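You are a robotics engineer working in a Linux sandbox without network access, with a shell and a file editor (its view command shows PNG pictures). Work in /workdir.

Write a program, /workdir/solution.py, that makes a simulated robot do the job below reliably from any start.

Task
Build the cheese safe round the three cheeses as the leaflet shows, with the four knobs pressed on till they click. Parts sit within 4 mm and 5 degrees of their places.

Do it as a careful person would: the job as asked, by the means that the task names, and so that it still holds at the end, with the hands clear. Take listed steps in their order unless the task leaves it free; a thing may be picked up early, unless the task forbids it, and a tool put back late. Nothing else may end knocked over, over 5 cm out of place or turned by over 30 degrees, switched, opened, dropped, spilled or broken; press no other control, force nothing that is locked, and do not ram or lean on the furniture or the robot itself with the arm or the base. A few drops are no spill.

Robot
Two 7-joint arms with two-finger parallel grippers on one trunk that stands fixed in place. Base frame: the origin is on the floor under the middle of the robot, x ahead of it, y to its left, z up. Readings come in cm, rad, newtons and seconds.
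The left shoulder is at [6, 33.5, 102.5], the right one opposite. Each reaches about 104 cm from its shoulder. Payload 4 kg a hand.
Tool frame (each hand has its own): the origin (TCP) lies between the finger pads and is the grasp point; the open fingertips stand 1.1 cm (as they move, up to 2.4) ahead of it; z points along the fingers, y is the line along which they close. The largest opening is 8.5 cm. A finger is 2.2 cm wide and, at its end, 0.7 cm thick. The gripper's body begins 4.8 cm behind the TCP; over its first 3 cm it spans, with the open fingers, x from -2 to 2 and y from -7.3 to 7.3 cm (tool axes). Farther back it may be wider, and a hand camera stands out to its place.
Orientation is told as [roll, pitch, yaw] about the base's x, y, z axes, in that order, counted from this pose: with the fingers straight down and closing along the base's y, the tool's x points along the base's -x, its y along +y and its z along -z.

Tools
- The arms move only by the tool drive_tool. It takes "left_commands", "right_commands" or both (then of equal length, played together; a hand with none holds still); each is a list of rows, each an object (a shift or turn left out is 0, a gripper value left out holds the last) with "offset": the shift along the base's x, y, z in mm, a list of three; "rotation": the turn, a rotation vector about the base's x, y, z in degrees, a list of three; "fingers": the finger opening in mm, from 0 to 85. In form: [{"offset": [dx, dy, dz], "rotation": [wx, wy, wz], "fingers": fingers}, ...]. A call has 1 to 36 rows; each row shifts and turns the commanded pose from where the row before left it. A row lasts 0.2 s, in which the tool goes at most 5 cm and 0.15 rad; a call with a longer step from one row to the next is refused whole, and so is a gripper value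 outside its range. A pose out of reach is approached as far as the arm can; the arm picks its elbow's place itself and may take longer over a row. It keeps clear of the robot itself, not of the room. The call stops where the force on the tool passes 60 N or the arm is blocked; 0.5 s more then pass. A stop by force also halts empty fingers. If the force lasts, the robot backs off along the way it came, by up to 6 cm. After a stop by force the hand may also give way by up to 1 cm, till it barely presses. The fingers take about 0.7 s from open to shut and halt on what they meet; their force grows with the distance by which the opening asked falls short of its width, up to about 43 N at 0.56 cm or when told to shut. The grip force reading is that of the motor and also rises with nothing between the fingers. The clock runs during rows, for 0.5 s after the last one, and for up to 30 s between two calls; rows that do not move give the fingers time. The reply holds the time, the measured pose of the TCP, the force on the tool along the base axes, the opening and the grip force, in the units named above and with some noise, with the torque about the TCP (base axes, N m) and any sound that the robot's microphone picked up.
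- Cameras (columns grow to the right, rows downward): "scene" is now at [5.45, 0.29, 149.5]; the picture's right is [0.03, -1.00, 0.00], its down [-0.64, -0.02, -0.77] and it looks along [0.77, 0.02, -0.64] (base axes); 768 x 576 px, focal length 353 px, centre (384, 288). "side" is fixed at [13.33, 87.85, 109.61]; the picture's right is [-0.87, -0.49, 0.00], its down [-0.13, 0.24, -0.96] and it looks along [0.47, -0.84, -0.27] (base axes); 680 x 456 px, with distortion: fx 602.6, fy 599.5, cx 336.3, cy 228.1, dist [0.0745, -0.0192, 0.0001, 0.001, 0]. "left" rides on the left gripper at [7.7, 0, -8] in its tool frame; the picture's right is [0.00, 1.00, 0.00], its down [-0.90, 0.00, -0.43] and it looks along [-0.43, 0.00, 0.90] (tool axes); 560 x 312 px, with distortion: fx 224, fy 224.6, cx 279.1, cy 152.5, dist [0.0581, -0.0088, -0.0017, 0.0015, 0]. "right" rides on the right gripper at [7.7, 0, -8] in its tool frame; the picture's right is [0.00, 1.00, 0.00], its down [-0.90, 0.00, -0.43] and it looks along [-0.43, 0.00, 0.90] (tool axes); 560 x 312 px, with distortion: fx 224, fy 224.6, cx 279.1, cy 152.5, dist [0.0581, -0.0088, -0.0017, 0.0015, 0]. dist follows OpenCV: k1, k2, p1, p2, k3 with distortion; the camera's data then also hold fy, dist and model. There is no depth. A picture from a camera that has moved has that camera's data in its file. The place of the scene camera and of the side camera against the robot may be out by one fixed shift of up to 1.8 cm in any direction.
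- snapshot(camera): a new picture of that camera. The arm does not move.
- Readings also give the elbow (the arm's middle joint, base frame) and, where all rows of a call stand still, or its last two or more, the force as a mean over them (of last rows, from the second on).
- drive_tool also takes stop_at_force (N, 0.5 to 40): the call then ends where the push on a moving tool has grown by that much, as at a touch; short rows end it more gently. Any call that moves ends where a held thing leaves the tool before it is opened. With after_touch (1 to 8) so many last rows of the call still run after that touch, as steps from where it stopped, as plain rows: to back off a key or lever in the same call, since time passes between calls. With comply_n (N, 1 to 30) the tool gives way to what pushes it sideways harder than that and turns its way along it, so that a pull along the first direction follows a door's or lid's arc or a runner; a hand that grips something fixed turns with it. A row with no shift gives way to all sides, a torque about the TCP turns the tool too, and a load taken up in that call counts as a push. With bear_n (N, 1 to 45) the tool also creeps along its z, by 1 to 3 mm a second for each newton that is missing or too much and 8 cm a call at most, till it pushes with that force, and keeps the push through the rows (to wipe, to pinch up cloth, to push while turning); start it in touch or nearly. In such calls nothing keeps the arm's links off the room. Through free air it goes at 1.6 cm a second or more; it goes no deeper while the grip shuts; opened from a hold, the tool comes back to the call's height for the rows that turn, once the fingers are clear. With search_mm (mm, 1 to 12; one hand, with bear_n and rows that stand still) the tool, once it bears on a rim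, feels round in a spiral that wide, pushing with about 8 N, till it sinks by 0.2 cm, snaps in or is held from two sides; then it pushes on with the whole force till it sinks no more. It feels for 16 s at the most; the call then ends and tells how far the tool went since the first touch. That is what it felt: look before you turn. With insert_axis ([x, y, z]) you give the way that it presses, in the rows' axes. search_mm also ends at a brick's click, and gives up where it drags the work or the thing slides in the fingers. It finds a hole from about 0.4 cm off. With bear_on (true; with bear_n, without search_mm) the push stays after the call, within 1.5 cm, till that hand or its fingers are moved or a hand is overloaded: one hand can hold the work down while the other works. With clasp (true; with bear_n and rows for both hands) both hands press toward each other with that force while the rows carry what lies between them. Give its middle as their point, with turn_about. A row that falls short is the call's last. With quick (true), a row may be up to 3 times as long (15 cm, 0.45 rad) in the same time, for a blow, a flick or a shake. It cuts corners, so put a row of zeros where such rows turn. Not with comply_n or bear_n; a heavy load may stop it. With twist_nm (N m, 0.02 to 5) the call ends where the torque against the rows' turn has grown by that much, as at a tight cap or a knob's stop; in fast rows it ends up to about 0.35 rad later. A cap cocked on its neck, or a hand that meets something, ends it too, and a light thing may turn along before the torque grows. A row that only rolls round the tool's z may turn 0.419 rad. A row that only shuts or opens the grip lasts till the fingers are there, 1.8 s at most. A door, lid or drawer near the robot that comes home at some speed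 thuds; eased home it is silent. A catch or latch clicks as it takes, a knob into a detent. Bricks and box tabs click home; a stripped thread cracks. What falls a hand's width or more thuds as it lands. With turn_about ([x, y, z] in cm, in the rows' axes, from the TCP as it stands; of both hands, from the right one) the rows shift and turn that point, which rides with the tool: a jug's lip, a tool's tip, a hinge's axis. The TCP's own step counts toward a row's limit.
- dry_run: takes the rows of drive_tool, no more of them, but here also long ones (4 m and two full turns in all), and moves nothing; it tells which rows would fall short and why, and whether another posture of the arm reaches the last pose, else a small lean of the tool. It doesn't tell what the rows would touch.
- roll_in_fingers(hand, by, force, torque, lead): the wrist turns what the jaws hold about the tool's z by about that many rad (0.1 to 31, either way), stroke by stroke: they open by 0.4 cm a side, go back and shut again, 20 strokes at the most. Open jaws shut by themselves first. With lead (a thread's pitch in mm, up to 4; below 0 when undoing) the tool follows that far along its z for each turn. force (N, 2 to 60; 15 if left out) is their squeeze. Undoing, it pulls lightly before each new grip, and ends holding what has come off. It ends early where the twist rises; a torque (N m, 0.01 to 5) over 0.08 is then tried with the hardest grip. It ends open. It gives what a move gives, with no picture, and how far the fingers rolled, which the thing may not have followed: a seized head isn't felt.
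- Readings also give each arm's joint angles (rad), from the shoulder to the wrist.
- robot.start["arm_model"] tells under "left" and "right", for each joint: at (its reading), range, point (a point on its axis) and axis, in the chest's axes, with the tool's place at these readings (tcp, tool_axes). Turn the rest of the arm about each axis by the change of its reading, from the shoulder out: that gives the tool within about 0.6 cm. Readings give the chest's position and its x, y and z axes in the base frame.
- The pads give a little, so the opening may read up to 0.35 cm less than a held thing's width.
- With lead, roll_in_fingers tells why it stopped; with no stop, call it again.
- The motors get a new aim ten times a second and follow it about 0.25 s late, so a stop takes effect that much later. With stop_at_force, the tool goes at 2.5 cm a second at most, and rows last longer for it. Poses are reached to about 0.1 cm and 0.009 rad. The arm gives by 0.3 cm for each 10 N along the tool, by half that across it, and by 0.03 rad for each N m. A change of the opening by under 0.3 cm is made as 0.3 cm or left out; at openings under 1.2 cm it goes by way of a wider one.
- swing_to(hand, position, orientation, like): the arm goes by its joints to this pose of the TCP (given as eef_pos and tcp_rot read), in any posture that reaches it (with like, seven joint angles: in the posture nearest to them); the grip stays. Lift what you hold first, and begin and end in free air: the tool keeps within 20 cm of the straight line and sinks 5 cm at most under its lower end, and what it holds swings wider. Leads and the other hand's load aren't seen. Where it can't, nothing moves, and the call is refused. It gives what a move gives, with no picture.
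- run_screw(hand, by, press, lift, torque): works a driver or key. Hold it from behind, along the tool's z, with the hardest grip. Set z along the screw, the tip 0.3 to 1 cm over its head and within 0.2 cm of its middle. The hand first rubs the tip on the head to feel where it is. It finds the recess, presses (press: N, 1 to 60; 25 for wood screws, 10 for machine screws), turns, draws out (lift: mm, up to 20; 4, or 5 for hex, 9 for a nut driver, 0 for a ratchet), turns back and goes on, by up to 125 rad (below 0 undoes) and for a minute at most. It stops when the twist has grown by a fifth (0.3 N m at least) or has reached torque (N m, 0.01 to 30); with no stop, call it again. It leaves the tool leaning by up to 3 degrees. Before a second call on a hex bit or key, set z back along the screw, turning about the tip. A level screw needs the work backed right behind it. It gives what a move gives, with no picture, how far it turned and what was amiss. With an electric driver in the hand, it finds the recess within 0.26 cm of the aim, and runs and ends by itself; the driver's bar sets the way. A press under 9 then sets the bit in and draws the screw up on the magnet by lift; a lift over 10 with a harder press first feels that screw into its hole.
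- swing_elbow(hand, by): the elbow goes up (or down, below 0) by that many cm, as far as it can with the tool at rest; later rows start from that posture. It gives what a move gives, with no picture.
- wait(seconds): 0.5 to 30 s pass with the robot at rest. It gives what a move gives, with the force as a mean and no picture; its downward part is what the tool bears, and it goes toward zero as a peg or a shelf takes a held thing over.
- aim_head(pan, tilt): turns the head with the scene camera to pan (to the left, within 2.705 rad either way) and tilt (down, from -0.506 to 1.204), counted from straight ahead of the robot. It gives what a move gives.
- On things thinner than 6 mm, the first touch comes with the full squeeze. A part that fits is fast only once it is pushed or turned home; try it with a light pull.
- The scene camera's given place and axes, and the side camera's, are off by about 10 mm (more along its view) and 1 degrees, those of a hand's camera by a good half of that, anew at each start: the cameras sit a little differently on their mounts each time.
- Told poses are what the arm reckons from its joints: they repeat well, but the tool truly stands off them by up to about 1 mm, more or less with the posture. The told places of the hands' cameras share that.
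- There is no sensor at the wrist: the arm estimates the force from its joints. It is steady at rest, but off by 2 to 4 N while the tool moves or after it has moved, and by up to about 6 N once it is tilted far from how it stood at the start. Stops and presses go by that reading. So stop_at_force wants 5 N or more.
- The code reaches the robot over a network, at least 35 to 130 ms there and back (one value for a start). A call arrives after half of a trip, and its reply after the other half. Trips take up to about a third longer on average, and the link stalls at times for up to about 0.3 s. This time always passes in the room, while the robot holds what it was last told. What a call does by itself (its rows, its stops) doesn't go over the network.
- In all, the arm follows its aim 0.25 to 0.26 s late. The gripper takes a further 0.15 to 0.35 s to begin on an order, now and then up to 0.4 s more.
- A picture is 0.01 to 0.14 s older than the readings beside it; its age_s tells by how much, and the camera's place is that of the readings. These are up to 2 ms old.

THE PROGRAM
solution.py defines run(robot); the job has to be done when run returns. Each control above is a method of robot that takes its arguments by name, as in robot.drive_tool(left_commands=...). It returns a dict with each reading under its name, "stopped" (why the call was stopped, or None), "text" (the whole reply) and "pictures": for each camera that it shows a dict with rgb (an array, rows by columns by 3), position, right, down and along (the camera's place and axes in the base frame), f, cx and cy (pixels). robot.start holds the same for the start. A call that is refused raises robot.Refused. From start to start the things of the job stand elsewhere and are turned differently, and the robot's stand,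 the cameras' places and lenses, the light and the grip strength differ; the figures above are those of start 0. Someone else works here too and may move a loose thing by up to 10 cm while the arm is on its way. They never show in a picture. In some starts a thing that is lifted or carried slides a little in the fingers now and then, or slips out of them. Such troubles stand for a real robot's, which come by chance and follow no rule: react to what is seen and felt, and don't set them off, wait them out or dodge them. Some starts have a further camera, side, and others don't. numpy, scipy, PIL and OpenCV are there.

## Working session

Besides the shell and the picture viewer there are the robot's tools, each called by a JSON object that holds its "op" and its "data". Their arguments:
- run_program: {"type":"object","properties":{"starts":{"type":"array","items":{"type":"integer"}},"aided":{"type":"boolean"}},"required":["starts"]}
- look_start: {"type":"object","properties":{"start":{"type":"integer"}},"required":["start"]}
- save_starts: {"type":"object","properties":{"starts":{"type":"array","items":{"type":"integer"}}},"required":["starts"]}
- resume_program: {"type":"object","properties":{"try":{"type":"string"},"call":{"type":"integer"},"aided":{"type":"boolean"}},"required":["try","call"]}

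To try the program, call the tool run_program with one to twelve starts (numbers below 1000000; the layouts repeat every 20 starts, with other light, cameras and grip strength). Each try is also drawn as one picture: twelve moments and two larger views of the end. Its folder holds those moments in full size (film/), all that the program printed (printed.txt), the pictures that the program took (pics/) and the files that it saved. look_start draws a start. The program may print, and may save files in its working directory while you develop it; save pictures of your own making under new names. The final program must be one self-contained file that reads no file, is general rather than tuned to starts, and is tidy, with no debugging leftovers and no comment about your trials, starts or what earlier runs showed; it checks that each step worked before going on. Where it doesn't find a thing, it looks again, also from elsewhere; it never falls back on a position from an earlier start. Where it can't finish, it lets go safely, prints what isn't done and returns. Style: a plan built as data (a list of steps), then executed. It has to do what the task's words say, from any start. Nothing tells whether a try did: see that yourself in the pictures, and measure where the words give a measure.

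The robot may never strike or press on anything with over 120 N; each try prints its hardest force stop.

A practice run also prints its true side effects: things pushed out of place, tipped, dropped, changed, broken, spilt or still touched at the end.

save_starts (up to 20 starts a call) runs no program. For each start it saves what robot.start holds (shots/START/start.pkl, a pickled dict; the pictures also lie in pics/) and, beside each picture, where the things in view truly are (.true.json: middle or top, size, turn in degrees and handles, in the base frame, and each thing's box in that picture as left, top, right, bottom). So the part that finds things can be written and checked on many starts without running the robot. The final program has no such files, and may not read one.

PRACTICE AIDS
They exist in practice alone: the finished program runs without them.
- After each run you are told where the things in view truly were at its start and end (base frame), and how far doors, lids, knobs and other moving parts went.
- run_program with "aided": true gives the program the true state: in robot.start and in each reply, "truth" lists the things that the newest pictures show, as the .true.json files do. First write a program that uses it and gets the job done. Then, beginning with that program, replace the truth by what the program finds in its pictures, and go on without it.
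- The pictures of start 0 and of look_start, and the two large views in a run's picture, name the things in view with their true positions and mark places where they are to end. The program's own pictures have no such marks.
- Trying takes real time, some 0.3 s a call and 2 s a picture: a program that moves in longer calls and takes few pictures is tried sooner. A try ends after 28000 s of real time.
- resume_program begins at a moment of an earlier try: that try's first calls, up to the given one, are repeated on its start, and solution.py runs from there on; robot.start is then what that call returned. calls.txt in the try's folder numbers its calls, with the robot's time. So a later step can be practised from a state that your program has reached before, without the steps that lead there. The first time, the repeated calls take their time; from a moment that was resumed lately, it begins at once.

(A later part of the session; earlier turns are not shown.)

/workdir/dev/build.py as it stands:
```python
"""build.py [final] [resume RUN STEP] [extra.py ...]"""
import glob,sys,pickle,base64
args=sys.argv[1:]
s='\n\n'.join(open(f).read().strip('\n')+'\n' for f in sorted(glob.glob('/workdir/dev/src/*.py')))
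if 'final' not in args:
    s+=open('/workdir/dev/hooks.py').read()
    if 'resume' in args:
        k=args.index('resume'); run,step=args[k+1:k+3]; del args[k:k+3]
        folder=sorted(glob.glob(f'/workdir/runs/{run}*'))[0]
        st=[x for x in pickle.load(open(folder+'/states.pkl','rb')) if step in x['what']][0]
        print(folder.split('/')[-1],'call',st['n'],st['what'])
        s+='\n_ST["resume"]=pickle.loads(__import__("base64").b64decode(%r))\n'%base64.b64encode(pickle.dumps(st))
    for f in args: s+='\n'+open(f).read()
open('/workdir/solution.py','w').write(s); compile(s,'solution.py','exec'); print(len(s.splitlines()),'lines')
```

```bash
cd /workdir; sed -n 400,770p dev/src/f_job.py
```

```text
            if (self.is_free(grasp.tool, kind.width + kind.play, margin, [part, *ignored])
                    and self.is_free(self.floor @ grasp.seat @ grasp.grip, kind.width + 0.8, margin, [part])):
                yield replace(grasp, cost=cost)

    def free_spot(self, knob):
        """A place on the tray, in the floor's frame, where there is room round a knob."""
        room = lambda place: min([6] + [apart(place, other.pose) for other in self.loose if other is not knob])
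        spot = max((self.rack @ shift(-5.5, y) for y in (0, 5, -5, 7.5, -7.5)), key=room)
        return inverse(self.floor) @ shift(*spot[:3, 3]) @ turn(z=yaw_of(knob.pose))

    def seatings(self, part, name):
        kind = part.kind
        return [Grasp(name, part, kind.grip(heading, lean), SEATS[name][1] @ turn(z=way), "seat", pitch,
                      lean / 5 + abs(pitch))
                for heading, lean, pitch, way in itertools.product(kind.headings, kind.leans, kind.pitches, kind.ways)]

    def tippings(self, knob, name):
        """The grasps that tip a fallen knob onto its next face."""
        kind, spot = knob.kind, self.free_spot(knob)
        tipped = shift(z=1.35) @ turn(y=-TIP_UP) @ shift(z=-kind.hold)
        return [Grasp(name, knob, kind.grip(heading, lean), spot @ turn(z=way) @ tipped, "tip up", cost=abs(lean) / 5)
                for heading, lean, way in itertools.product(kind.headings, kind.leans, kind.ways)]

    def cost_of_tipping(self, knob, name, place):
        """What it would take to tip a knob up if it lay in another place."""
        later, moved = copy.copy(self), Part(knob.kind, self.floor @ place)
        later.loose = [moved if part is knob else part for part in self.loose]
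        return next((grasp.cost for grasp in later.workable(later.tippings(moved, name))), 99)

    def moves(self, knob, name):
        """The grasps that move a knob to where it is easier to get at. A lying one is best taken by its ends."""
        kind, lying, ideas = knob.kind, knob.kind is LYING_KNOB, []
        for way in kind.ways:
            place = self.free_spot(knob) @ turn(z=way)
            cost = 50 + (self.cost_of_tipping(knob, name, place) if lying else 0)
            for heading in every(15):
                askew = 10 * abs(np.cos(np.radians(heading))) * (1 + abs(np.sin(np.radians(heading))))
                ideas.append(Grasp(name, knob, kind.grip(heading, 0), place, "move", cost=cost + askew * lying))
        return ideas

    def best_grasp(self, part, name):
        grasp = next(self.workable((self.tippings if part.kind.fallen else self.seatings)(part, name)), None)
        if part.kind.name == KNOB.name and (part.barred or not grasp or grasp.cost > 50):
            return next(self.workable(self.moves(part, name)), grasp)
        return grasp

    def choose(self, name):
        options = [self.best_grasp(part, name) for part in self.loose if part.kind.name == SEATS[name][0].name]
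        if not any(options):
            raise Trouble(f"there is no way to take the {name} to its place")
        return min(filter(None, options), key=lambda grasp: grasp.cost + apart(grasp.part.pose, self.floor) / 100)

    def approach(self, name):
        """Goes over a part and looks, till it is where the grasp expects it."""
        sought = SEATS[name][0]
        arm = self.use(sought.hand)
        for _ in range(6):
            if self.missing(sought):
                self.take_stock(sought.hand, [self.vacant[sought.name]] if sought.name in self.vacant else [])
            for knob in [part for part in self.loose if part.unsure]:
                self.survey(knob)
            if self.missing(sought):
                continue
            grasp = self.choose(name)
            part, kind, expected = grasp.part, grasp.kind, grasp.tool
            arm.fingers(kind.width + kind.play)
            arm.travel(arm.within_reach(shift(z=kind.reach_over + 4.5) @ expected), CLEAR + 2)
            view = arm.view().among(self.bodies([part]))
            found = self.see_part(view, part)
            if not found:
                self.loose.remove(part)
                self.vacant.setdefault(sought.name, part.pose)
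                continue
            part.pose, rack = found[0].pose, self.rack
            if sought is KNOB:
                self.see_rack(view)
            moved = max(apart(expected, grasp.tool), 2 * apart(rack, self.rack))
            if moved < 1 and abs(wrap(heading_of(expected) - heading_of(grasp.tool))) < 10:
                return grasp, view
        raise Trouble(f"the {sought.name} is not where it was seen")

    def straddle(self, grasp, earlier):
        """Lowers the open fingers round the part, and centres them on what a last look shows.

        A knob that is only to be moved is taken by its top if the fingers come to rest on something beside it.
        """
        part, kind, arm, tool = grasp.part, grasp.kind, self.arms[grasp.kind.hand], grasp.tool
        over = shift(z=kind.reach_over + 0.6) @ tool
        arm.go(over)
        arm.settle(over, (0, 0, 2), 0.08)
        spread = kind.doubt * (0.6, 0.6, 2.5, 1, 1, 0.6)
        short = arm.sink(tool, 0.4, 12)
        if short > 0.3:
            part.barred += (heading_of(tool),)
            if grasp.purpose != "move" or short > kind.reach_over - 0.4:
                raise Trouble(f"the fingers met something on their way to the {kind.name}")
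            clear = shift(z=short + 0.2)
            grasp.grip, tool, spread[2] = clear @ grasp.grip, clear @ tool, 0
            arm.go(tool)
        view = arm.view().among(self.bodies([part]))
        seen = best_fit([earlier, view], kind.shape, [part.pose], spread, kind.handle(part.pose))
        if min(seen.support, fit([view], kind.shape, seen.pose, spread / 3).support + 0.1) < kind.evidence:
            raise Trouble(f"the {kind.name} is not between the fingers")
        part.pose = seen.pose
        if np.linalg.norm((grasp.tool - tool)[:3, 3]) > 0.8:
            raise Trouble(f"the {kind.name} is not midway between the fingers")
        arm.settle(grasp.tool, (0, 0, 2), 0.06)

    def pick(self, name):
        grasp, view = self.approach(name)
        kind, arm = grasp.kind, self.arms[grasp.kind.hand]
        self.straddle(grasp, view)
        give = 0.9 if grasp.purpose == "move" else 0.35
        if not (arm.take_softly(kind.width, kind.soft) if kind.soft else arm.take(kind.width, give)):
            arm.fingers(kind.width + kind.play)
            raise Trouble(f"the fingers missed the {kind.name}")
        self.loose.remove(grasp.part)
        self.held = grasp
        self.vacant.setdefault(kind.name, grasp.part.pose)
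        off = apply(inverse(arm.pose), grasp.tool[:3, 3]) * (1, 0, 1)
        grasp.in_hand = grasp.as_taken = shift(*off) @ inverse(grasp.grip)
        arm.go(shift(z=max(kind.stands, 1)) @ arm.pose, 0.8)

    def fetch(self, name):
        """Ends with a part in the hand that can go on the seat as it is held."""
        kind = SEATS[name][0]
        for _ in range(12):
            grasp = self.held
            if grasp is None:
                self.draw_floor_near()
                if kind is ROOF:
                    self.measure_for(self.choose(name))
                self.pick(name)
            elif grasp.purpose != "seat":
                self.put_down(grasp, self.floor @ grasp.seat, unsure=True)
            elif self.reach(grasp, self.floor @ grasp.seat @ inverse(grasp.in_hand)) < -1:
                self.put_down(grasp, grasp.part.pose)
            else:
                return grasp
        raise Trouble(f"no {kind.name} could be taken up the right way")

    def measure_for(self, grasp):
        """Looks at the safe from where the hand will be, before it holds a part that hides the safe."""
        arm = self.use(grasp.kind.hand)
        arm.fingers(WIDE)
        for _ in range(3):
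            before = self.floor
            arm.travel(arm.within_reach(shift(z=5) @ before @ grasp.seat @ grasp.grip), CLEAR + 3)
            if self.see_safe(arm.view(), 12) and apart(before, self.floor) < 1:
                return
        raise Trouble("the safe is not where it was seen")

    # ---- seating it

    def watch(self, grasp):
        """Measures a held pane near its seat with the other hand's camera."""
        arm, other, seat = self.arms["right"], self.arms["left"], self.floor @ grasp.seat
        middle = apply(seat, (0, 0, grasp.kind.entry + 3))
        stands = [other.looking_at(middle, heading, -35, 40) for heading in range(60, 145, 5)]

        def merit(stand):
            facing = abs(np.cos(np.radians(heading_of(stand) - yaw_of(seat))))
            return other.slack(stand) > 0.5, min(facing, 0.85), -abs(heading_of(stand) - 110)

        stand = max(stands, key=merit)
        if apart(other.pose, stand) > 2:
            other.travel(stand, CLEAR + 5)
        view = other.view().among(self.bodies() + [(finger_shape(arm.reading("width")), arm.pose)])
        grasp.in_hand = grasp.seen_from_side(view, arm.pose)

    def look_past(self, grasp):
        """A view past the held part, which is measured in it unless it is a pane.

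        A slide is believed only if it shows against a second background too. Then the hand has moved for that.
        """
        arm = self.arms[grasp.kind.hand]
        views = [arm.view()]
        in_hand = grasp.in_hand if grasp.kind.face else grasp.seen_in(views)
        if grasp.has_moved_to(in_hand):
            height = max(arm.pose[2, 3], self.carry_height(inverse(in_hand)))
            aside = shift(*-3 * unit(arm.pose[:3, 0] * (1, 1, 0))) @ at_level(arm.pose, height)
            arm.travel(arm.within_reach(aside), height)
            views.append(arm.view())
            in_hand = grasp.seen_in(views)
        grasp.in_hand = in_hand
        return views[-1].among([(grasp.kind.shape, arm.pose @ in_hand)])

    def carry(self, grasp, goal):
        """Up with room to spare, as the part may slide down in the fingers, across and down."""
        self.arms[grasp.kind.hand].travel(goal, self.carry_height(inverse(grasp.in_hand)) + 2.2)

    def line_up(self, grasp):
        """Carries the part to the safe, and measures both in one picture."""
        kind, arm = grasp.kind, self.arms[grasp.kind.hand]
        toward, sideways, up = kind.glance
        sure = apart(arm.pose @ grasp.in_hand, self.floor @ grasp.seat) < 1
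        for radius in (0, 0, 3, 14, 14, 14):
            entry = shift(z=kind.entry) @ self.floor @ grasp.seat @ inverse(grasp.in_hand)
            if self.reach(grasp, entry) < -1:
                raise Trouble(f"the seat of the {grasp.name} is out of reach")
            stands = [shift(*apply(turn(z=heading_of(entry)), (toward, side * sideways, up))) @ entry for side in (1, -1)]
            stand = min(stands, key=lambda pose: apart(pose, shift(*arm.shoulder)))
            height = self.carry_height(inverse(grasp.in_hand))
            low = stand[2, 3] < height - 2
            stand = arm.within_reach(stand if sure and low else at_level(stand, max(height, stand[2, 3])))
            self.carry(grasp, stand)
            if kind.face:
                self.watch(grasp)
            before, view = self.floor, self.look_past(grasp)
            steady = self.see_safe(view, radius) and apart(before, self.floor) < 0.8
            if kind is ROOF and apart(before, self.floor) < 0.5:
                self.floor = before
            if steady and (sure or not low) and arm.pose[2, 3] < stand[2, 3] + 2:
                return
            sure = steady
        raise Trouble("the safe is not where it was seen")

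    def in_grooves(self, grasp):
        """Whether the held pane is seen upright and midway between its posts."""
        arm = self.arms[grasp.kind.hand]
        if (arm.pose @ grasp.in_hand)[2, 3] > TABLE + grasp.kind.entry / 2:
            self.watch(grasp)
        if not self.see_safe(self.look_past(grasp)):
            return False
        off = inverse(self.floor @ grasp.seat) @ arm.pose @ grasp.in_hand
        return np.linalg.norm(off[:2, 3]) < 0.5 and np.linalg.norm(rotation_vector(off)) < 3

    def lower(self, grasp, seated):
        """Lowers the held part till it is seated, and tells whether it got there."""
        kind, arm = grasp.kind, self.arms[grasp.kind.hand]
        room, first, pace, retreat = (0.9, 2.0, 0.3, 2.0) if kind.face else (0.5, 0.7, 0.15, 0.5)
        over = shift(z=kind.entry + room) @ seated
        arm.go(at_level(over, max(arm.pose[2, 3], over[2, 3])))
        arm.go(over, 1.5)
        arm.settle(over, grasp.in_hand[:3, 3])
        stages = [(kind.entry - first, 0.1, 0.4)] * (kind.entry > 0) + [(-0.1, pace, 0.4 + kind.entry / 5)]
        for height, pace, allowed in stages:
            if arm.sink(shift(z=height) @ seated, pace) > allowed or kind.face and not self.in_grooves(grasp):
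                arm.go(at_level(arm.pose, over[2, 3] + retreat), 1)
                return False
        return True

    def put_in(self, grasp):
        """Tries the seat, and a little to each side. What needs no holder is taken anew after that."""
        misses = [(0, 0), (0, 0), *circle(0.12, count=4)] if grasp.kind is not ROOF else [(0, 0)]
        for miss in misses:
            self.line_up(grasp)
            if self.lower(grasp, shift(*miss) @ self.floor @ grasp.seat @ inverse(grasp.in_hand)):
                return
        if not grasp.kind.stands and grasp.part.ground == TRAY:
            self.put_down(grasp, grasp.part.pose, unsure=grasp.kind is KNOB)
        raise Trouble(f"the {grasp.kind.name} would not go in")

    def put_down(self, grasp, place, unsure=False):
        """Leaves the held part loose on its tray, in its holder if it has one."""
        arm, tool = self.arms[grasp.kind.hand], place @ inverse(grasp.in_hand)
        over = shift(z=grasp.kind.stands + 1.5) @ tool
        self.carry(grasp, over)
        for miss in [(0, 0), *circle(0.12, count=4)]:
            arm.settle(shift(*miss) @ over, grasp.in_hand[:3, 3])
            if arm.sink(shift(*miss, -0.05) @ tool, 0.15) < 1:
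                break
            arm.go(over, 1)
        else:
            arm.sink(tool, 0.15)
        self.let_go(grasp)
        foot = place if grasp.purpose == "seat" else shift(*apply(place, (0, 0, grasp.kind.hold))[:2], TRAY)
        self.loose.append(Part(grasp.kind, foot, grasp.part.ground, unsure=unsure))

    def let_go(self, grasp):
        kind, arm = grasp.kind, self.arms[grasp.kind.hand]
        self.held = None
        arm.fingers(kind.width + 0.8)
        arm.go(shift(z=kind.reach_over + 1) @ arm.pose, 1.5)

    def inspect(self, name):
        """Makes sure that a built part sits on its seat. If it doesn't, it counts as loose again."""
        part = self.built[name]
        kind, arm = part.kind, self.use(part.kind.hand)
        top = apply(self.floor @ part.pose, (0, 0, kind.shape.height))
        arm.go(arm.within_reach(at_level(arm.pose, max(arm.pose[2, 3] + 3, CLEAR + 2))))
        arm.fingers(WIDE)
        views = []
        for view in itertools.chain([arm.view()], self.views_of(arm, top, 22)):
            self.see_safe(view, 1) or self.see_safe(view, 14)
            place = self.floor @ part.pose
            views.append(view.among(self.bodies([part]) + [(FLOOR.shape, self.floor)]))
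            found = self.see_part(views[-1], Part(kind, place, place[2, 3]))
            if found and kind.sits(place, found[0].pose):
                return
        del self.built[name]
        starts = [seen.pose for seen in found] + [shift(z=z) @ place for z in np.arange(0, kind.entry + 0.5, 0.5)]
        seen = best_fit(views, kind.shape, starts, kind.doubt * (1, 1, 3, 1, 1, 1))
        if seen.support > SEEN:
            self.loose.append(Part(kind, seen.pose, seen.pose[2, 3]))
        self.knob_fell |= kind is KNOB
        raise Trouble(f"the {name} is not on its seat")

    def build_in(self, name):
        """Puts a part on its seat unless it is there already, and checks it."""
        if name not in self.built:
            grasp = self.fetch(name)
            self.clicks_before = self.link.clicks
            self.put_in(grasp)
            self.built[name] = Part(grasp.kind, grasp.seat)
            self.let_go(grasp)
        self.inspect(name)

    def fasten(self, name):
        self.build_in(name)
        if self.link.clicks == self.clicks_before:
            self.press_home(self.built[name])
            self.inspect(name)

    def press_home(self, knob):
        """Presses a knob with the shut fingertips till it clicks."""
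        arm = self.arms[KNOB.hand]
        top = apply(self.floor @ knob.pose, (0, 0, KNOB.shape.height))
        touches = [hand_pose(top, yaw_of(self.floor), lean) @ shift(z=-pad_reach(0)) for lean in LEANS]
        touch = next((pose for pose in touches if arm.slack(shift(z=3) @ pose) > 0.5), touches[-1])
        arm.travel(shift(z=3) @ touch, touch[2, 3] + 3)
        arm.fingers(0)
        arm.go(shift(z=0.6) @ touch, 1.5)
        arm.settle(shift(z=0.6) @ touch, (0, 0, pad_reach(0)), 0.08)
        rest = arm.reading("force")[2]
        for _ in range(25):
            drift = (touch - arm.pose)[:2, 3]
            arm.drive([{"offset": [*(3 * drift), -1.5]}] * 2)
            too_far = arm.reading("force")[2] - rest > 38 or arm.pose[2, 3] < touch[2, 3] - 0.7
            if self.link.clicks > self.clicks_before or too_far:
                break
        for _ in range(25):
            if arm.pose[2, 3] > touch[2, 3] + 0.3:
                break
            drift = (touch - arm.pose)[:2, 3]
            arm.drive([{"offset": [*(2 * drift), 2.5]}] * 3)
        arm.rise(touch[2, 3] + 3)
        if self.link.clicks == self.clicks_before:
            raise Trouble("the knob did not click")

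    # ---- after trouble

    def note_slip(self, grasp, arm):
        """A part that slipped out is first sought on its seat, if it was over that, or else where it came from."""
        self.held = None
        if apart(arm.pose @ grasp.in_hand, self.floor @ grasp.seat) < 1 and grasp.purpose == "seat":
            self.built[grasp.name] = Part(grasp.kind, grasp.seat)
        elif grasp.kind.name == KNOB.name:
            self.knob_fell = True
        else:
            self.loose.append(grasp.part)

    def recover(self):
        """Brings the empty hands up, ready for another go."""
        for arm in self.arms.values():
            if not arm.grip:
                if self.held and self.held.kind.hand == arm.side:
                    self.note_slip(self.held, arm)
                arm.fingers(min(WIDE, arm.reading("width") + 0.4))
                arm.rise(CLEAR + 3)
                arm.fingers(WIDE)

    def give_up(self):
        """Puts a held part back where it was taken from, and takes the hands clear."""
        self.recover()
        if self.held:
            self.put_down(self.held, self.held.part.pose)
        self.use(None)
```

```bash
cd /workdir; cat dev/sum.py; cat dev/t43.py; cat dev/lg.sh; cp -r dev/src dev/src_044; python3 dev/build.py
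```

```text
"""sum.py RUN : what is unusual in the logs"""
import sys,glob,re
for f in sorted(glob.glob(f'/workdir/runs/{sys.argv[1]}*/log.txt')):
    L=open(f).read().split('\n'); print('##',f.split('/')[-2],[l for l in L if 'calls' in l][-1:], 'swings',sum("'by'" in l for l in L),'snaps',sum('snap' in l for l in L))
    step=''; ch=[]; sq=0
    for l in L:
        out=None
        if l.startswith('=='): step=re.sub(r'(stand|set down|slide in|put on|press on) the |  \(.*','',l[3:]); sq=0
        elif 'TROUBLE' in l or 'Error' in l or 'leant' in l or 'thud' in l: out=l
        elif 'stopped in' in l and 'changed by as much' not in l: out=l
        elif 'squeeze' in l:
            sq+=1
            if float(re.search(r'F (\S+)',l)[1])>3.3 and ' 0.000' not in l or sq==12: out=l
        elif 'NONE' in l: out=l
        elif ' near ' in l or 'twoview' in l:
            m=re.search(r'\[(.*?)\] (\S+)',l); v=[float(x) for x in m[1].replace('|','').split()]
            if max(map(abs,v[:3]))>(0.6 if 'near' in l else 0.25) or float(m[2])<0.55 or max(map(abs,v[3:]))>4: out=l
        elif ' inspect ' in l:
            m=re.search(r'\[(.*?)\] (\S+)',l); v=[float(x) for x in m[1].replace('|','').split()]
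            if any(k in step for k in('camem','wedge','gouda')) and 'check' not in step: ch.append('%.2f,%.2f,%.1f(%d)'%(v[0],v[1],v[5],sq))
            if max(abs(v[0]),abs(v[1]))>(0.4 if 'panel' in step or 'door' in step else 0.22) or abs(v[2])>0.3 or float(m[2])<0.55 or max(map(abs,v[3:]))>2: out=l.split('[(')[0]
        elif ' held [' in l:
            m=re.search(r'\[(.*?)\] (.*)',l); v=[float(x) for x in m[1].replace('|','').split()]
            if max(map(abs,v[:3]))>0.3 or max(map(abs,v[3:]))>2 or max(map(float,m[2].split()[:2]))<0.45: out=l
        elif ' safe ' in l:
            if 'False' in l or float(re.search(r'\) (\S+)',l)[1])<0.55: out=l.split('[(')[0]
        elif 'recognise' in l and '[]' in l: out=l
        elif any(k in l for k in('TRUTH','SLIP','SURVEY','PUTDOWN','ELBOW','2VIEWS',"'like'",'out of reach','pulled')) and 'aside' not in step: out=l
        if out: print('  ',step,'|',re.sub(r'\s+',' ',out)[:int(sys.argv[2]) if len(sys.argv)>2 else 170])
    print('   cheeses',*ch)
"""how many lowering tries each step took"""
import sys,glob,re,collections
R=collections.defaultdict(list)
for f in sorted(sum([glob.glob(f'/workdir/runs/{a}*/log.txt') for a in sys.argv[1:]],[])):
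    run=f.split('/')[-2]; n=0; step=''
    for l in list(open(f))+['==']:
        if l.startswith('=='):
            if n: R[step].append((n,run[4:]))
            step=next((k for k in('post','camembert','wedge','gouda','panel','roof','door','knob') if k in l),''); n=0
        n+=' held [' in l and '2VIEWS' not in l and 'entered' not in l
for k,r in R.items(): print(k,sorted(collections.Counter(x[0] for x in r).items()),[x for x in r if x[0]>(2 if k not in('panel','door','roof') else 1)])
#!/bin/bash
# lg.sh RUN [from-step] [to-step]
f=$(ls -d /workdir/runs/$1*|head -1)/log.txt
awk -v a="$2" -v b="$3" 'BEGIN{p=(a=="")} /^==/{ if(a!=""&&index($0,a))p=1; else if(b!=""&&index($0,b))p=0 } p' $f | sed -e 's/ \[(\[.*$//' -e "s/{'stop_at_force': \([0-9.]*\)}/S\1/" | cut -c1-${W:-210}
1985 lines
```

{"op": "run_program", "data": {"starts": [42,48,55,44,45,46,47,52,54,56,59,57]}}

```text
start 42: the program ran to its end; ended at 1214 s after 888 calls; force stops 0; side effects: none; picture: runs/044_start42/film.png
truly, at the start (base frame, cm): cheese safe floor middle [62.1, 5.4, 75.3], turned -89.0 degrees; grooved post middle [55.3, -21.0, 81.4], turned -90.0 degrees; grooved post middle [55.3, -26.2, 81.4], turned 0.0 degrees; grooved post middle [55.2, -31.4, 81.4], turned -90.0 degrees; grooved post middle [55.2, -36.6, 81.4], turned 0.0 degrees; gauze panel middle [61.3, -28.8, 79.3], turned -90.0 degrees; gauze panel middle [65.3, -28.8, 79.3], turned -90.0 degrees; gauze panel middle [69.3, -28.9, 79.3], turned -90.0 degrees; sliding gauze door middle [73.6, -28.9, 81.1], turned -90.0 degrees; small camembert middle [48.8, 42.6, 75.7], turned 15.0 degrees; blue cheese wedge middle [50.8, 35.1, 76.0], turned 15.0 degrees; waxed gouda block middle [52.5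, 28.4, 75.7], turned 15.0 degrees; cheese safe roof middle [65.8, 39.5, 76.5], turned -75.0 degrees; brass knob middle [49.1, -21.0, 75.4], turned -90.0 degrees; brass knob middle [49.0, -26.2, 75.4], turned -90.0 degrees; brass knob middle [49.0, -31.4, 75.4], turned -90.0 degrees
truly, at the end (base frame, cm): cheese safe floor middle [52.5, 5.3, 75.3], turned -89.0 degrees; grooved post middle [59.8, -1.7, 81.9], turned -89.0 degrees; grooved post middle [59.6, 12.7, 81.9], turned 1.0 degrees; grooved post middle [45.5, -2.0, 81.9], turned -179.0 degrees; grooved post middle [45.2, 12.4, 81.9], turned 91.0 degrees; gauze panel middle [52.5, 12.5, 81.5], turned -179.0 degrees; gauze panel middle [59.8, 5.5, 81.5], turned -89.0 degrees; gauze panel middle [52.6, -1.9, 81.5], turned -179.0 degrees; sliding gauze door middle [45.4, 5.2, 83.3], turned -89.0 degrees; small camembert middle [54.9, 8.2, 77.9], turned 16.0 degrees; blue cheese wedge middle [55.0, 1.9, 78.2], turned 1.0 degrees; waxed gouda block middle [49.1, 5.3, 77.9], turned 91.0 degrees; cheese safe roof middle [52.5, 5.3, 88.7], turned -89.0 degrees; brass knob middle [60.2, 13.3, 88.9], turned 180.0 degrees; brass knob middle [60.4, -2.3, 88.9], turned -90.0 degrees; brass knob middle [44.6, 13.0, 88.9], turned -149.0 degrees
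The cheese safe is built.

start 48: the program ran to its end; ended at 1183 s after 879 calls; force stops 0; side effects: none; picture: runs/044_start48/film.png
truly, at the start (base frame, cm): cheese safe floor middle [57.3, 4.9, 75.3], turned -84.0 degrees; grooved post middle [50.8, -19.8, 81.4], turned -101.0 degrees; grooved post middle [49.8, -24.9, 81.4], turned -11.0 degrees; grooved post middle [48.8, -30.0, 81.4], turned -101.0 degrees; grooved post middle [47.7, -35.1, 81.4], turned -11.0 degrees; gauze panel middle [55.2, -28.6, 79.3], turned -101.0 degrees; gauze panel middle [59.2, -29.4, 79.3], turned -101.0 degrees; gauze panel middle [63.1, -30.2, 79.3], turned -101.0 degrees; sliding gauze door middle [67.3, -31.0, 81.1], turned -101.0 degrees; small camembert middle [49.1, 44.5, 75.7], turned -15.0 degrees; blue cheese wedge middle [47.0, 37.0, 76.0], turned -15.0 degrees; waxed gouda block middle [45.3, 30.3, 75.7], turned -15.0 degrees; cheese safe roof middle [62.4, 33.4, 76.5], turned -105.0 degrees; brass knob middle [44.7, -18.6, 75.4], turned -101.0 degrees; brass knob middle [43.7, -23.7, 75.4], turned -101.0 degrees; brass knob middle [42.7, -28.8, 75.4], turned -101.0 degrees
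truly, at the end (base frame, cm): cheese safe floor middle [53.8, 4.6, 75.3], turned -84.0 degrees; grooved post middle [60.3, 12.5, 81.9], turned 6.0 degrees; grooved post middle [45.9, 11.1, 81.9], turned 96.0 degrees; grooved post middle [61.7, -1.8, 81.9], turned -84.0 degrees; grooved post middle [47.4, -3.2, 81.9], turned -174.0 degrees; gauze panel middle [53.1, 11.8, 81.5], turned -175.0 degrees; gauze panel middle [61.0, 5.3, 81.5], turned -84.0 degrees; gauze panel middle [54.5, -2.5, 81.5], turned -175.0 degrees; sliding gauze door middle [46.7, 3.9, 83.3], turned -85.0 degrees; small camembert middle [55.8, 7.7, 77.9], turned -9.0 degrees; blue cheese wedge middle [56.5, 1.5, 78.2], turned 6.0 degrees; waxed gouda block middle [50.4, 4.2, 77.9], turned 95.0 degrees; cheese safe roof middle [53.9, 4.7, 88.7], turned -84.0 degrees; brass knob middle [60.8, 13.2, 88.9], turned 174.0 degrees; brass knob middle [62.4, -2.3, 88.9], turned -96.0 degrees; brass knob middle [46.8, -3.9, 88.9], turned -37.0 degrees
The cheese safe is built.

start 55: the program ran to its end; ended at 1366 s after 1012 calls; force stops 0; side effects: none; picture: runs/044_start55/film.png
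truly, at the start (base frame, cm): cheese safe floor middle [62.3, 3.0, 75.3], turned -102.0 degrees; grooved post middle [55.9, -19.1, 81.4], turned -101.0 degrees; grooved post middle [54.9, -24.2, 81.4], turned -11.0 degrees; grooved post middle [53.9, -29.3, 81.4], turned -101.0 degrees; grooved post middle [52.9, -34.4, 81.4], turned -11.0 degrees; gauze panel middle [60.3, -27.9, 79.3], turned -101.0 degrees; gauze panel middle [64.3, -28.6, 79.3], turned -101.0 degrees; gauze panel middle [68.2, -29.4, 79.3], turned -101.0 degrees; sliding gauze door middle [72.4, -30.2, 81.1], turned -101.0 degrees; small camembert middle [52.2, 44.9, 75.7], turned -14.0 degrees; blue cheese wedge middle [50.3, 37.4, 76.0], turned -14.0 degrees; waxed gouda block middle [48.6, 30.7, 75.7], turned -14.0 degrees; cheese safe roof middle [65.6, 33.9, 76.5], turned -104.0 degrees; brass knob middle [49.8, -17.9, 75.4], turned -101.0 degrees; brass knob middle [48.8, -23.0, 75.4], turned -101.0 degrees; brass knob middle [47.8, -28.1, 75.4], turned -101.0 degrees
truly, at the end (base frame, cm): cheese safe floor middle [52.8, 5.2, 75.3], turned -102.0 degrees; grooved post middle [58.4, -3.3, 81.9], turned -102.0 degrees; grooved post middle [61.4, 10.8, 82.0], turned -12.0 degrees; grooved post middle [44.3, -0.3, 82.0], turned 168.0 degrees; grooved post middle [47.3, 13.7, 81.9], turned 78.0 degrees; gauze panel middle [54.3, 12.3, 81.5], turned -12.0 degrees; gauze panel middle [59.8, 3.7, 81.5], turned -102.0 degrees; gauze panel middle [51.3, -1.8, 81.5], turned -12.0 degrees; sliding gauze door middle [45.8, 6.7, 83.3], turned -102.0 degrees; small camembert middle [55.8, 7.5, 77.9], turned -26.0 degrees; blue cheese wedge middle [54.4, 1.4, 78.2], turned -12.0 degrees;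 waxed gouda block middle [49.5, 5.9, 77.9], turned 78.0 degrees; cheese safe roof middle [52.8, 5.2, 88.7], turned -102.0 degrees; brass knob middle [62.1, 11.3, 88.9], turned -62.0 degrees; brass knob middle [58.8, -4.0, 88.9], turned -113.0 degrees; brass knob middle [46.8, 14.5, 88.9], turned -113.0 degrees
The cheese safe is built.

start 44: the program ran to its end; ended at 1251 s after 905 calls; force stops 0; side effects: none; picture: runs/044_start44/film.png
truly, at the start (base frame, cm): cheese safe floor middle [68.9, -6.2, 75.3], turned -88.0 degrees; grooved post middle [59.1, -27.3, 81.4], turned -97.0 degrees; grooved post middle [58.5, -32.5, 81.4], turned -7.0 degrees; grooved post middle [57.9, -37.6, 81.4], turned -97.0 degrees; grooved post middle [57.3, -42.8, 81.4], turned -7.0 degrees; gauze panel middle [64.2, -35.8, 79.3], turned -97.0 degrees; gauze panel middle [68.2, -36.2, 79.3], turned -97.0 degrees; gauze panel middle [72.2, -36.7, 79.3], turned -97.0 degrees; sliding gauze door middle [76.4, -37.2, 81.1], turned -97.0 degrees; small camembert middle [58.0, 35.5, 75.7], turned -19.0 degrees; blue cheese wedge middle [55.5, 28.1, 76.0], turned -19.0 degrees; waxed gouda block middle [53.3, 21.5, 75.7], turned -19.0 degrees; cheese safe roof middle [70.5, 23.5, 76.5], turned -109.0 degrees; brass knob middle [52.9, -26.6, 75.4], turned -97.0 degrees; brass knob middle [52.3, -31.8, 75.4], turned -97.0 degrees; brass knob middle [51.7, -36.9, 75.4], turned -97.0 degrees
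truly, at the end (base frame, cm): cheese safe floor middle [59.6, -6.4, 75.3], turned -87.0 degrees; grooved post middle [66.4, 1.1, 81.9], turned 3.0 degrees; grooved post middle [52.1, 0.4, 81.9], turned 93.0 degrees; grooved post middle [67.1, -13.3, 81.9], turned -87.0 degrees; grooved post middle [52.7, -13.9, 81.9], turned -177.0 degrees; gauze panel middle [59.3, 0.8, 81.5], turned -177.0 degrees; gauze panel middle [66.8, -6.0, 81.5], turned -87.0 degrees; gauze panel middle [59.9, -13.6, 81.5], turned -177.0 degrees; sliding gauze door middle [52.4, -6.8, 83.3], turned -87.0 degrees; small camembert middle [62.0, -3.6, 77.9], turned -15.0 degrees; blue cheese wedge middle [62.0, -9.8, 78.2], turned 3.0 degrees; waxed gouda block middle [56.2, -6.6, 77.9], turned 93.0 degrees; cheese safe roof middle [59.5, -6.4, 88.7], turned -87.0 degrees; brass knob middle [67.0, 1.7, 88.9], turned -96.0 degrees; brass knob middle [52.2, -14.6, 88.9], turned -36.0 degrees; brass knob middle [51.4, 1.0, 88.9], turned -155.0 degrees
The cheese safe is built.

start 45: the program ran to its end; ended at 1127 s after 863 calls; force stops 0; side effects: none; picture: runs/044_start45/film.png
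truly, at the start (base frame, cm): cheese safe floor middle [48.5, -1.0, 75.3], turned -94.0 degrees; grooved post middle [39.1, -23.6, 81.4], turned -80.0 degrees; grooved post middle [40.0, -28.8, 81.4], turned 10.0 degrees; grooved post middle [40.9, -33.9, 81.4], turned -80.0 degrees; grooved post middle [41.8, -39.0, 81.4], turned 10.0 degrees; gauze panel middle [46.5, -30.3, 79.3], turned -80.0 degrees; gauze panel middle [50.4, -29.6, 79.3], turned -80.0 degrees; gauze panel middle [54.3, -28.9, 79.3], turned -80.0 degrees; sliding gauze door middle [58.6, -28.1, 81.1], turned -80.0 degrees; small camembert middle [35.4, 39.6, 75.7], turned -10.0 degrees; blue cheese wedge middle [34.0, 31.9, 76.0], turned -10.0 degrees; waxed gouda block middle [32.8, 25.1, 75.7], turned -10.0 degrees; cheese safe roof middle [49.5, 29.7, 76.5], turned -100.0 degrees; brass knob middle [33.0, -24.7, 75.4], turned -80.0 degrees; brass knob middle [33.9, -29.8, 75.4], turned -80.0 degrees; brass knob middle [34.8, -35.0, 75.4], turned -80.0 degrees
truly, at the end (base frame, cm): cheese safe floor middle [48.5, -1.0, 75.3], turned -94.0 degrees; grooved post middle [55.1, -8.7, 81.9], turned -94.0 degrees; grooved post middle [56.2, 5.7, 81.9], turned -5.0 degrees; grooved post middle [40.8, -7.6, 81.9], turned 176.0 degrees; grooved post middle [41.8, 6.7, 81.9], turned 85.0 degrees; gauze panel middle [47.9, -8.2, 81.5], turned -4.0 degrees; gauze panel middle [55.7, -1.6, 81.5], turned -94.0 degrees; gauze panel middle [49.0, 6.2, 81.5], turned -4.0 degrees; sliding gauze door middle [41.4, -0.5, 83.3], turned -94.0 degrees; small camembert middle [51.1, 1.6, 77.9], turned -14.0 degrees; blue cheese wedge middle [50.7, -4.6, 78.2], turned -4.0 degrees; waxed gouda block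 middle [45.0, -0.6, 77.9], turned 85.0 degrees; cheese safe roof middle [48.5, -1.0, 88.7], turned -94.0 degrees; brass knob middle [40.1, -8.2, 88.9], turned -84.0 degrees; brass knob middle [41.3, 7.4, 88.9], turned -84.0 degrees; brass knob middle [56.8, 6.2, 88.9], turned -24.0 degrees
The cheese safe is built.

start 46: the program ran to its end; ended at 1209 s after 921 calls; force stops 0; side effects: none; picture: runs/044_start46/film.png
truly, at the start (base frame, cm): cheese safe floor middle [52.8, -7.8, 75.3], turned -82.0 degrees; grooved post middle [44.0, -37.8, 81.4], turned -72.0 degrees; grooved post middle [45.6, -42.8, 81.4], turned 18.0 degrees; grooved post middle [47.2, -47.7, 81.4], turned -72.0 degrees; grooved post middle [48.8, -52.7, 81.4], turned 18.0 degrees; gauze panel middle [52.2, -43.4, 79.3], turned -72.0 degrees; gauze panel middle [56.0, -42.2, 79.3], turned -72.0 degrees; gauze panel middle [59.8, -40.9, 79.3], turned -72.0 degrees; sliding gauze door middle [63.9, -39.6, 81.1], turned -72.0 degrees; small camembert middle [41.9, 27.9, 75.7], turned -3.0 degrees; blue cheese wedge middle [41.5, 20.1, 76.0], turned -3.0 degrees; waxed gouda block middle [41.1, 13.2, 75.7], turned -3.0 degrees; cheese safe roof middle [57.2, 19.7, 76.5], turned -93.0 degrees; brass knob middle [38.1, -39.7, 75.4], turned -72.0 degrees; brass knob middle [39.7, -44.7, 75.4], turned -72.0 degrees; brass knob middle [41.3, -49.6, 75.4], turned -72.0 degrees
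truly, at the end (base frame, cm): cheese safe floor middle [52.8, -7.8, 75.3], turned -82.0 degrees; grooved post middle [60.9, -14.0, 81.9], turned -82.0 degrees; grooved post middle [59.0, 0.3, 81.9], turned 8.0 degrees; grooved post middle [46.6, -15.9, 81.9], turned -172.0 degrees; grooved post middle [44.7, -1.6, 81.9], turned 98.0 degrees; gauze panel middle [53.8, -14.9, 81.5], turned 8.0 degrees; gauze panel middle [60.0, -6.9, 81.5], turned -82.0 degrees; gauze panel middle [51.9, -0.6, 81.5], turned 8.0 degrees; sliding gauze door middle [45.7, -8.8, 83.3], turned -82.0 degrees; small camembert middle [54.8, -4.7, 77.9], turned 4.0 degrees; blue cheese wedge middle [55.6, -11.0, 78.2], turned 8.0 degrees; waxed gouda block middle [49.5, -8.3, 77.9], turned 97.0 degrees; cheese safe roof middle [52.8, -7.7, 88.7], turned -82.0 degrees; brass knob middle [46.1, -16.6, 88.9], turned -71.0 degrees; brass knob middle [59.5, 1.0, 88.9], turned -65.0 degrees; brass knob middle [61.6, -14.5, 88.9], turned -65.0 degrees
The cheese safe is built.

start 47: the program ran to its end; ended at 1185 s after 892 calls; force stops 0; side effects: none; picture: runs/044_start47/film.png
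truly, at the start (base frame, cm): cheese safe floor middle [58.5, -4.9, 75.3], turned -105.0 degrees; grooved post middle [48.0, -31.1, 81.4], turned -68.0 degrees; grooved post middle [50.0, -35.9, 81.4], turned 22.0 degrees; grooved post middle [51.9, -40.8, 81.4], turned -68.0 degrees; grooved post middle [53.8, -45.6, 81.4], turned 22.0 degrees; gauze panel middle [56.6, -36.1, 79.3], turned -68.0 degrees; gauze panel middle [60.3, -34.6, 79.3], turned -68.0 degrees; gauze panel middle [64.0, -33.1, 79.3], turned -68.0 degrees; sliding gauze door middle [68.0, -31.6, 81.1], turned -68.0 degrees; small camembert middle [44.0, 33.3, 75.7], turned 4.0 degrees; blue cheese wedge middle [44.5, 25.6, 76.0], turned 4.0 degrees; waxed gouda block middle [45.0, 18.7, 75.7], turned 4.0 degrees; cheese safe roof middle [60.2, 27.0, 76.5], turned -86.0 degrees; brass knob middle [42.3, -33.4, 75.4], turned -68.0 degrees; brass knob middle [44.2, -38.2, 75.4], turned -68.0 degrees; brass knob middle [46.1, -43.1, 75.4], turned -68.0 degrees
truly, at the end (base frame, cm): cheese safe floor middle [58.6, -4.9, 75.3], turned -105.0 degrees; grooved post middle [67.4, 0.2, 81.9], turned -15.0 degrees; grooved post middle [53.5, 3.9, 81.9], turned 75.0 degrees; grooved post middle [63.7, -13.8, 81.9], turned -105.0 degrees; grooved post middle [49.7, -10.0, 82.0], turned 165.0 degrees; gauze panel middle [56.7, -11.9, 81.5], turned -15.0 degrees; gauze panel middle [65.5, -6.8, 81.5], turned -105.0 degrees; gauze panel middle [60.5, 2.1, 81.5], turned -15.0 degrees; sliding gauze door middle [51.6, -3.0, 83.3], turned -105.0 degrees; small camembert middle [61.7, -2.9, 77.9], turned 18.0 degrees; blue cheese wedge middle [60.0, -8.9, 78.2], turned -15.0 degrees; waxed gouda block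 middle [55.3, -4.0, 77.9], turned 75.0 degrees; cheese safe roof middle [58.5, -4.9, 88.7], turned -105.0 degrees; brass knob middle [64.1, -14.5, 88.9], turned -53.0 degrees; brass knob middle [49.0, -10.4, 88.9], turned -53.0 degrees; brass knob middle [68.2, 0.6, 88.9], turned -53.0 degrees
The cheese safe is built.

start 52: the program ran to its end; ended at 1228 s after 876 calls; force stops 0; side effects: none; picture: runs/044_start52/film.png
truly, at the start (base frame, cm): cheese safe floor middle [54.1, 5.4, 75.3], turned -97.0 degrees; grooved post middle [47.1, -16.1, 81.4], turned -102.0 degrees; grooved post middle [46.0, -21.2, 81.4], turned -12.0 degrees; grooved post middle [44.9, -26.2, 81.4], turned -102.0 degrees; grooved post middle [43.8, -31.3, 81.4], turned -12.0 degrees; gauze panel middle [51.4, -25.0, 79.3], turned -102.0 degrees; gauze panel middle [55.3, -25.8, 79.3], turned -102.0 degrees; gauze panel middle [59.2, -26.7, 79.3], turned -102.0 degrees; sliding gauze door middle [63.4, -27.6, 81.1], turned -102.0 degrees; small camembert middle [39.7, 43.1, 75.7], turned -4.0 degrees; blue cheese wedge middle [39.1, 35.3, 76.0], turned -4.0 degrees; waxed gouda block middle [38.6, 28.4, 75.7], turned -4.0 degrees; cheese safe roof middle [54.8, 34.6, 76.5], turned -94.0 degrees; brass knob middle [41.0, -14.8, 75.4], turned -102.0 degrees; brass knob middle [39.9, -19.9, 75.4], turned -102.0 degrees; brass knob middle [38.8, -24.9, 75.4], turned -102.0 degrees
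truly, at the end (base frame, cm): cheese safe floor middle [54.1, 5.4, 75.3], turned -97.0 degrees; grooved post middle [60.4, -2.6, 81.9], turned -97.0 degrees; grooved post middle [62.2, 11.7, 81.9], turned -7.0 degrees; grooved post middle [46.1, -0.8, 81.9], turned 172.0 degrees; grooved post middle [47.9, 13.5, 81.9], turned 83.0 degrees; gauze panel middle [55.1, 12.5, 81.5], turned 173.0 degrees; gauze panel middle [61.3, 4.5, 81.5], turned -97.0 degrees; gauze panel middle [53.2, -1.8, 81.5], turned 173.0 degrees; sliding gauze door middle [47.0, 6.3, 83.3], turned -97.0 degrees; small camembert middle [56.9, 8.0, 77.9], turned -11.0 degrees; blue cheese wedge middle [56.1, 1.5, 78.2], turned -7.0 degrees; waxed gouda block middle [50.7, 5.8, 77.9], turned 83.0 degrees; cheese safe roof middle [54.2, 5.5, 88.7], turned -97.0 degrees; brass knob middle [62.9, 12.2, 88.9], turned -170.0 degrees; brass knob middle [60.9, -3.3, 88.9], turned -111.0 degrees; brass knob middle [47.4, 14.1, 88.9], turned -171.0 degrees
The cheese safe is built.

start 54: the program ran to its end; ended at 1192 s after 820 calls; force stops 0; side effects: none; picture: runs/044_start54/film.png
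truly, at the start (base frame, cm): cheese safe floor middle [54.2, -5.8, 75.3], turned -79.0 degrees; grooved post middle [45.4, -28.5, 81.4], turned -99.0 degrees; grooved post middle [44.6, -33.6, 81.4], turned -9.0 degrees; grooved post middle [43.8, -38.7, 81.4], turned -99.0 degrees; grooved post middle [43.0, -43.9, 81.4], turned -9.0 degrees; gauze panel middle [50.2, -37.1, 79.3], turned -99.0 degrees; gauze panel middle [54.2, -37.8, 79.3], turned -99.0 degrees; gauze panel middle [58.1, -38.4, 79.3], turned -99.0 degrees; sliding gauze door middle [62.4, -39.1, 81.1], turned -99.0 degrees; small camembert middle [40.2, 34.3, 75.7], turned 10.0 degrees; blue cheese wedge middle [41.5, 26.7, 76.0], turned 10.0 degrees; waxed gouda block middle [42.7, 19.9, 75.7], turned 10.0 degrees; cheese safe roof middle [56.9, 29.8, 76.5], turned -80.0 degrees; brass knob middle [39.3, -27.5, 75.4], turned -99.0 degrees; brass knob middle [38.5, -32.6, 75.4], turned -99.0 degrees; brass knob middle [37.7, -37.8, 75.4], turned -99.0 degrees
truly, at the end (base frame, cm): cheese safe floor middle [54.3, -5.8, 75.3], turned -79.0 degrees; grooved post middle [60.0, 2.6, 81.9], turned 10.0 degrees; grooved post middle [45.9, 0.0, 81.9], turned 100.0 degrees; grooved post middle [62.7, -11.5, 81.9], turned -79.0 degrees; grooved post middle [48.6, -14.2, 81.9], turned -169.0 degrees; gauze panel middle [53.0, 1.2, 81.5], turned -169.0 degrees; gauze panel middle [61.4, -4.5, 81.5], turned -79.0 degrees; gauze panel middle [55.6, -12.9, 81.5], turned -169.0 degrees; sliding gauze door middle [47.2, -7.1, 83.3], turned -79.0 degrees; small camembert middle [56.1, -2.5, 77.9], turned 21.0 degrees; blue cheese wedge middle [57.3, -8.7, 78.2], turned 11.0 degrees; waxed gouda block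 middle [50.9, -6.5, 77.9], turned 100.0 degrees; cheese safe roof middle [54.3, -5.8, 88.7], turned -79.0 degrees; brass knob middle [48.1, -14.9, 88.9], turned -149.0 degrees; brass knob middle [60.5, 3.3, 88.9], turned -89.0 degrees; brass knob middle [45.2, 0.4, 88.9], turned -150.0 degrees
The cheese safe is built.

start 56: the program ran to its end; ended at 1172 s after 880 calls; force stops 0; side effects: none; picture: runs/044_start56/film.png
truly, at the start (base frame, cm): cheese safe floor middle [63.3, 0.7, 75.3], turned -92.0 degrees; grooved post middle [54.7, -22.7, 81.4], turned -89.0 degrees; grooved post middle [54.7, -27.9, 81.4], turned 1.0 degrees; grooved post middle [54.8, -33.1, 81.4], turned -89.0 degrees; grooved post middle [54.9, -38.3, 81.4], turned 1.0 degrees; gauze panel middle [60.9, -30.4, 79.3], turned -89.0 degrees; gauze panel middle [64.9, -30.3, 79.3], turned -89.0 degrees; gauze panel middle [68.9, -30.3, 79.3], turned -89.0 degrees; sliding gauze door middle [73.2, -30.2, 81.1], turned -89.0 degrees; small camembert middle [52.0, 39.7, 75.7], turned -16.0 degrees; blue cheese wedge middle [49.8, 32.2, 76.0], turned -16.0 degrees; waxed gouda block middle [47.9, 25.5, 75.7], turned -16.0 degrees; cheese safe roof middle [65.0, 28.3, 76.5], turned -106.0 degrees; brass knob middle [48.5, -22.8, 75.4], turned -89.0 degrees; brass knob middle [48.5, -28.0, 75.4], turned -89.0 degrees; brass knob middle [48.6, -33.2, 75.4], turned -89.0 degrees
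truly, at the end (base frame, cm): cheese safe floor middle [54.9, 1.0, 75.3], turned -92.0 degrees; grooved post middle [62.4, 8.0, 82.0], turned -2.0 degrees; grooved post middle [48.0, 8.4, 81.9], turned 88.0 degrees; grooved post middle [61.9, -6.4, 81.9], turned -92.0 degrees; grooved post middle [47.5, -6.0, 82.0], turned 178.0 degrees; gauze panel middle [55.3, 8.3, 81.5], turned -2.0 degrees; gauze panel middle [62.2, 0.8, 81.5], turned -92.0 degrees; gauze panel middle [54.7, -6.2, 81.5], turned -2.0 degrees; sliding gauze door middle [47.8, 1.2, 83.3], turned -92.0 degrees; small camembert middle [57.5, 3.7, 77.9], turned -17.0 degrees; blue cheese wedge middle [57.2, -2.5, 78.2], turned -2.0 degrees; waxed gouda block middle [51.6, 1.1, 77.9], turned 88.0 degrees; cheese safe roof middle [54.9, 1.0, 88.7], turned -92.0 degrees; brass knob middle [63.0, 8.6, 88.9], turned 179.0 degrees; brass knob middle [62.5, -7.1, 88.9], turned -91.0 degrees; brass knob middle [47.4, 9.1, 88.9], turned -151.0 degrees
The cheese safe is built.

start 59: the program ran to its end; ended at 1239 s after 906 calls; force stops 0; side effects: none; picture: runs/044_start59/film.png
truly, at the start (base frame, cm): cheese safe floor middle [63.8, -0.4, 75.3], turned -88.0 degrees; grooved post middle [55.0, -22.6, 81.4], turned -90.0 degrees; grooved post middle [55.0, -27.8, 81.4], turned 0.0 degrees; grooved post middle [55.0, -33.0, 81.4], turned -90.0 degrees; grooved post middle [55.0, -38.2, 81.4], turned 0.0 degrees; gauze panel middle [61.1, -30.3, 79.3], turned -90.0 degrees; gauze panel middle [65.1, -30.3, 79.3], turned -90.0 degrees; gauze panel middle [69.1, -30.3, 79.3], turned -90.0 degrees; sliding gauze door middle [73.4, -30.3, 81.1], turned -90.0 degrees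; small camembert middle [51.3, 38.5, 75.7], turned 1.0 degrees; blue cheese wedge middle [51.4, 30.7, 76.0], turned 1.0 degrees; waxed gouda block middle [51.5, 23.8, 75.7], turned 1.0 degrees; cheese safe roof middle [67.1, 31.4, 76.5], turned -89.0 degrees; brass knob middle [48.8, -22.6, 75.4], turned -90.0 degrees; brass knob middle [48.8, -27.8, 75.4], turned -90.0 degrees; brass knob middle [48.8, -33.0, 75.4], turned -90.0 degrees
truly, at the end (base frame, cm): cheese safe floor middle [57.6, -0.4, 75.3], turned -89.0 degrees; grooved post middle [64.6, 7.0, 82.0], turned 1.0 degrees; grooved post middle [50.2, 6.7, 81.9], turned 91.0 degrees; grooved post middle [64.9, -7.4, 81.9], turned -89.0 degrees; grooved post middle [50.5, -7.7, 82.0], turned -179.0 degrees; gauze panel middle [57.5, 6.8, 81.5], turned -179.0 degrees; gauze panel middle [64.8, -0.2, 81.5], turned -89.0 degrees; gauze panel middle [57.7, -7.6, 81.5], turned -179.0 degrees; sliding gauze door middle [50.4, -0.6, 83.3], turned -89.0 degrees; small camembert middle [59.9, 2.4, 77.9], turned 2.0 degrees; blue cheese wedge middle [60.1, -3.8, 78.2], turned 1.0 degrees; waxed gouda block middle [54.2, -0.4, 77.9], turned 91.0 degrees; cheese safe roof middle [57.6, -0.4, 88.7], turned -89.0 degrees; brass knob middle [65.2, 7.6, 88.9], turned -179.0 degrees; brass knob middle [65.5, -8.0, 88.9], turned -89.0 degrees; brass knob middle [49.6, 7.3, 88.9], turned -148.0 degrees
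The cheese safe is built.

start 57: the program ran to its end; ended at 1145 s after 855 calls; force stops 0; side effects: none; picture: runs/044_start57/film.png
truly, at the start (base frame, cm): cheese safe floor middle [48.8, -9.3, 75.3], turned -112.0 degrees; grooved post middle [39.5, -31.7, 81.4], turned -96.0 degrees; grooved post middle [38.9, -36.9, 81.4], turned -6.0 degrees; grooved post middle [38.3, -42.0, 81.4], turned -96.0 degrees; grooved post middle [37.8, -47.2, 81.4], turned -6.0 degrees; gauze panel middle [44.7, -40.1, 79.3], turned -96.0 degrees; gauze panel middle [48.7, -40.5, 79.3], turned -96.0 degrees; gauze panel middle [52.6, -41.0, 79.3], turned -96.0 degrees; sliding gauze door middle [56.9, -41.4, 81.1], turned -96.0 degrees; small camembert middle [33.4, 27.9, 75.7], turned -3.0 degrees; blue cheese wedge middle [33.0, 20.1, 76.0], turned -3.0 degrees; waxed gouda block middle [32.6, 13.2, 75.7], turned -3.0 degrees; cheese safe roof middle [48.7, 19.7, 76.5], turned -93.0 degrees; brass knob middle [33.3, -31.0, 75.4], turned -96.0 degrees; brass knob middle [32.7, -36.2, 75.4], turned -96.0 degrees; brass knob middle [32.2, -41.4, 75.4], turned -96.0 degrees
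truly, at the end (base frame, cm): cheese safe floor middle [48.8, -9.3, 75.3], turned -112.0 degrees; grooved post middle [52.8, -18.7, 81.9], turned -112.0 degrees; grooved post middle [58.2, -5.3, 82.0], turned -22.0 degrees; grooved post middle [39.4, -13.3, 82.0], turned 158.0 degrees; grooved post middle [44.8, 0.0, 81.9], turned 67.0 degrees; gauze panel middle [51.4, -2.7, 81.5], turned -22.0 degrees; gauze panel middle [55.5, -12.1, 81.5], turned -112.0 degrees; gauze panel middle [46.1, -16.0, 81.5], turned -22.0 degrees; sliding gauze door middle [42.2, -6.6, 83.3], turned -112.0 degrees; small camembert middle [52.1, -7.7, 77.9], turned 96.0 degrees; blue cheese wedge middle [49.7, -13.4, 78.2], turned -22.0 degrees; waxed gouda block middle [45.7, -8.0, 77.9], turned 67.0 degrees; cheese safe roof middle [48.9, -9.3, 88.7], turned -112.0 degrees; brass knob middle [59.0, -5.0, 88.9], turned -87.0 degrees; brass knob middle [38.6, -13.7, 88.9], turned -59.0 degrees; brass knob middle [44.5, 0.8, 88.9], turned -62.0 degrees
The cheese safe is built.
```

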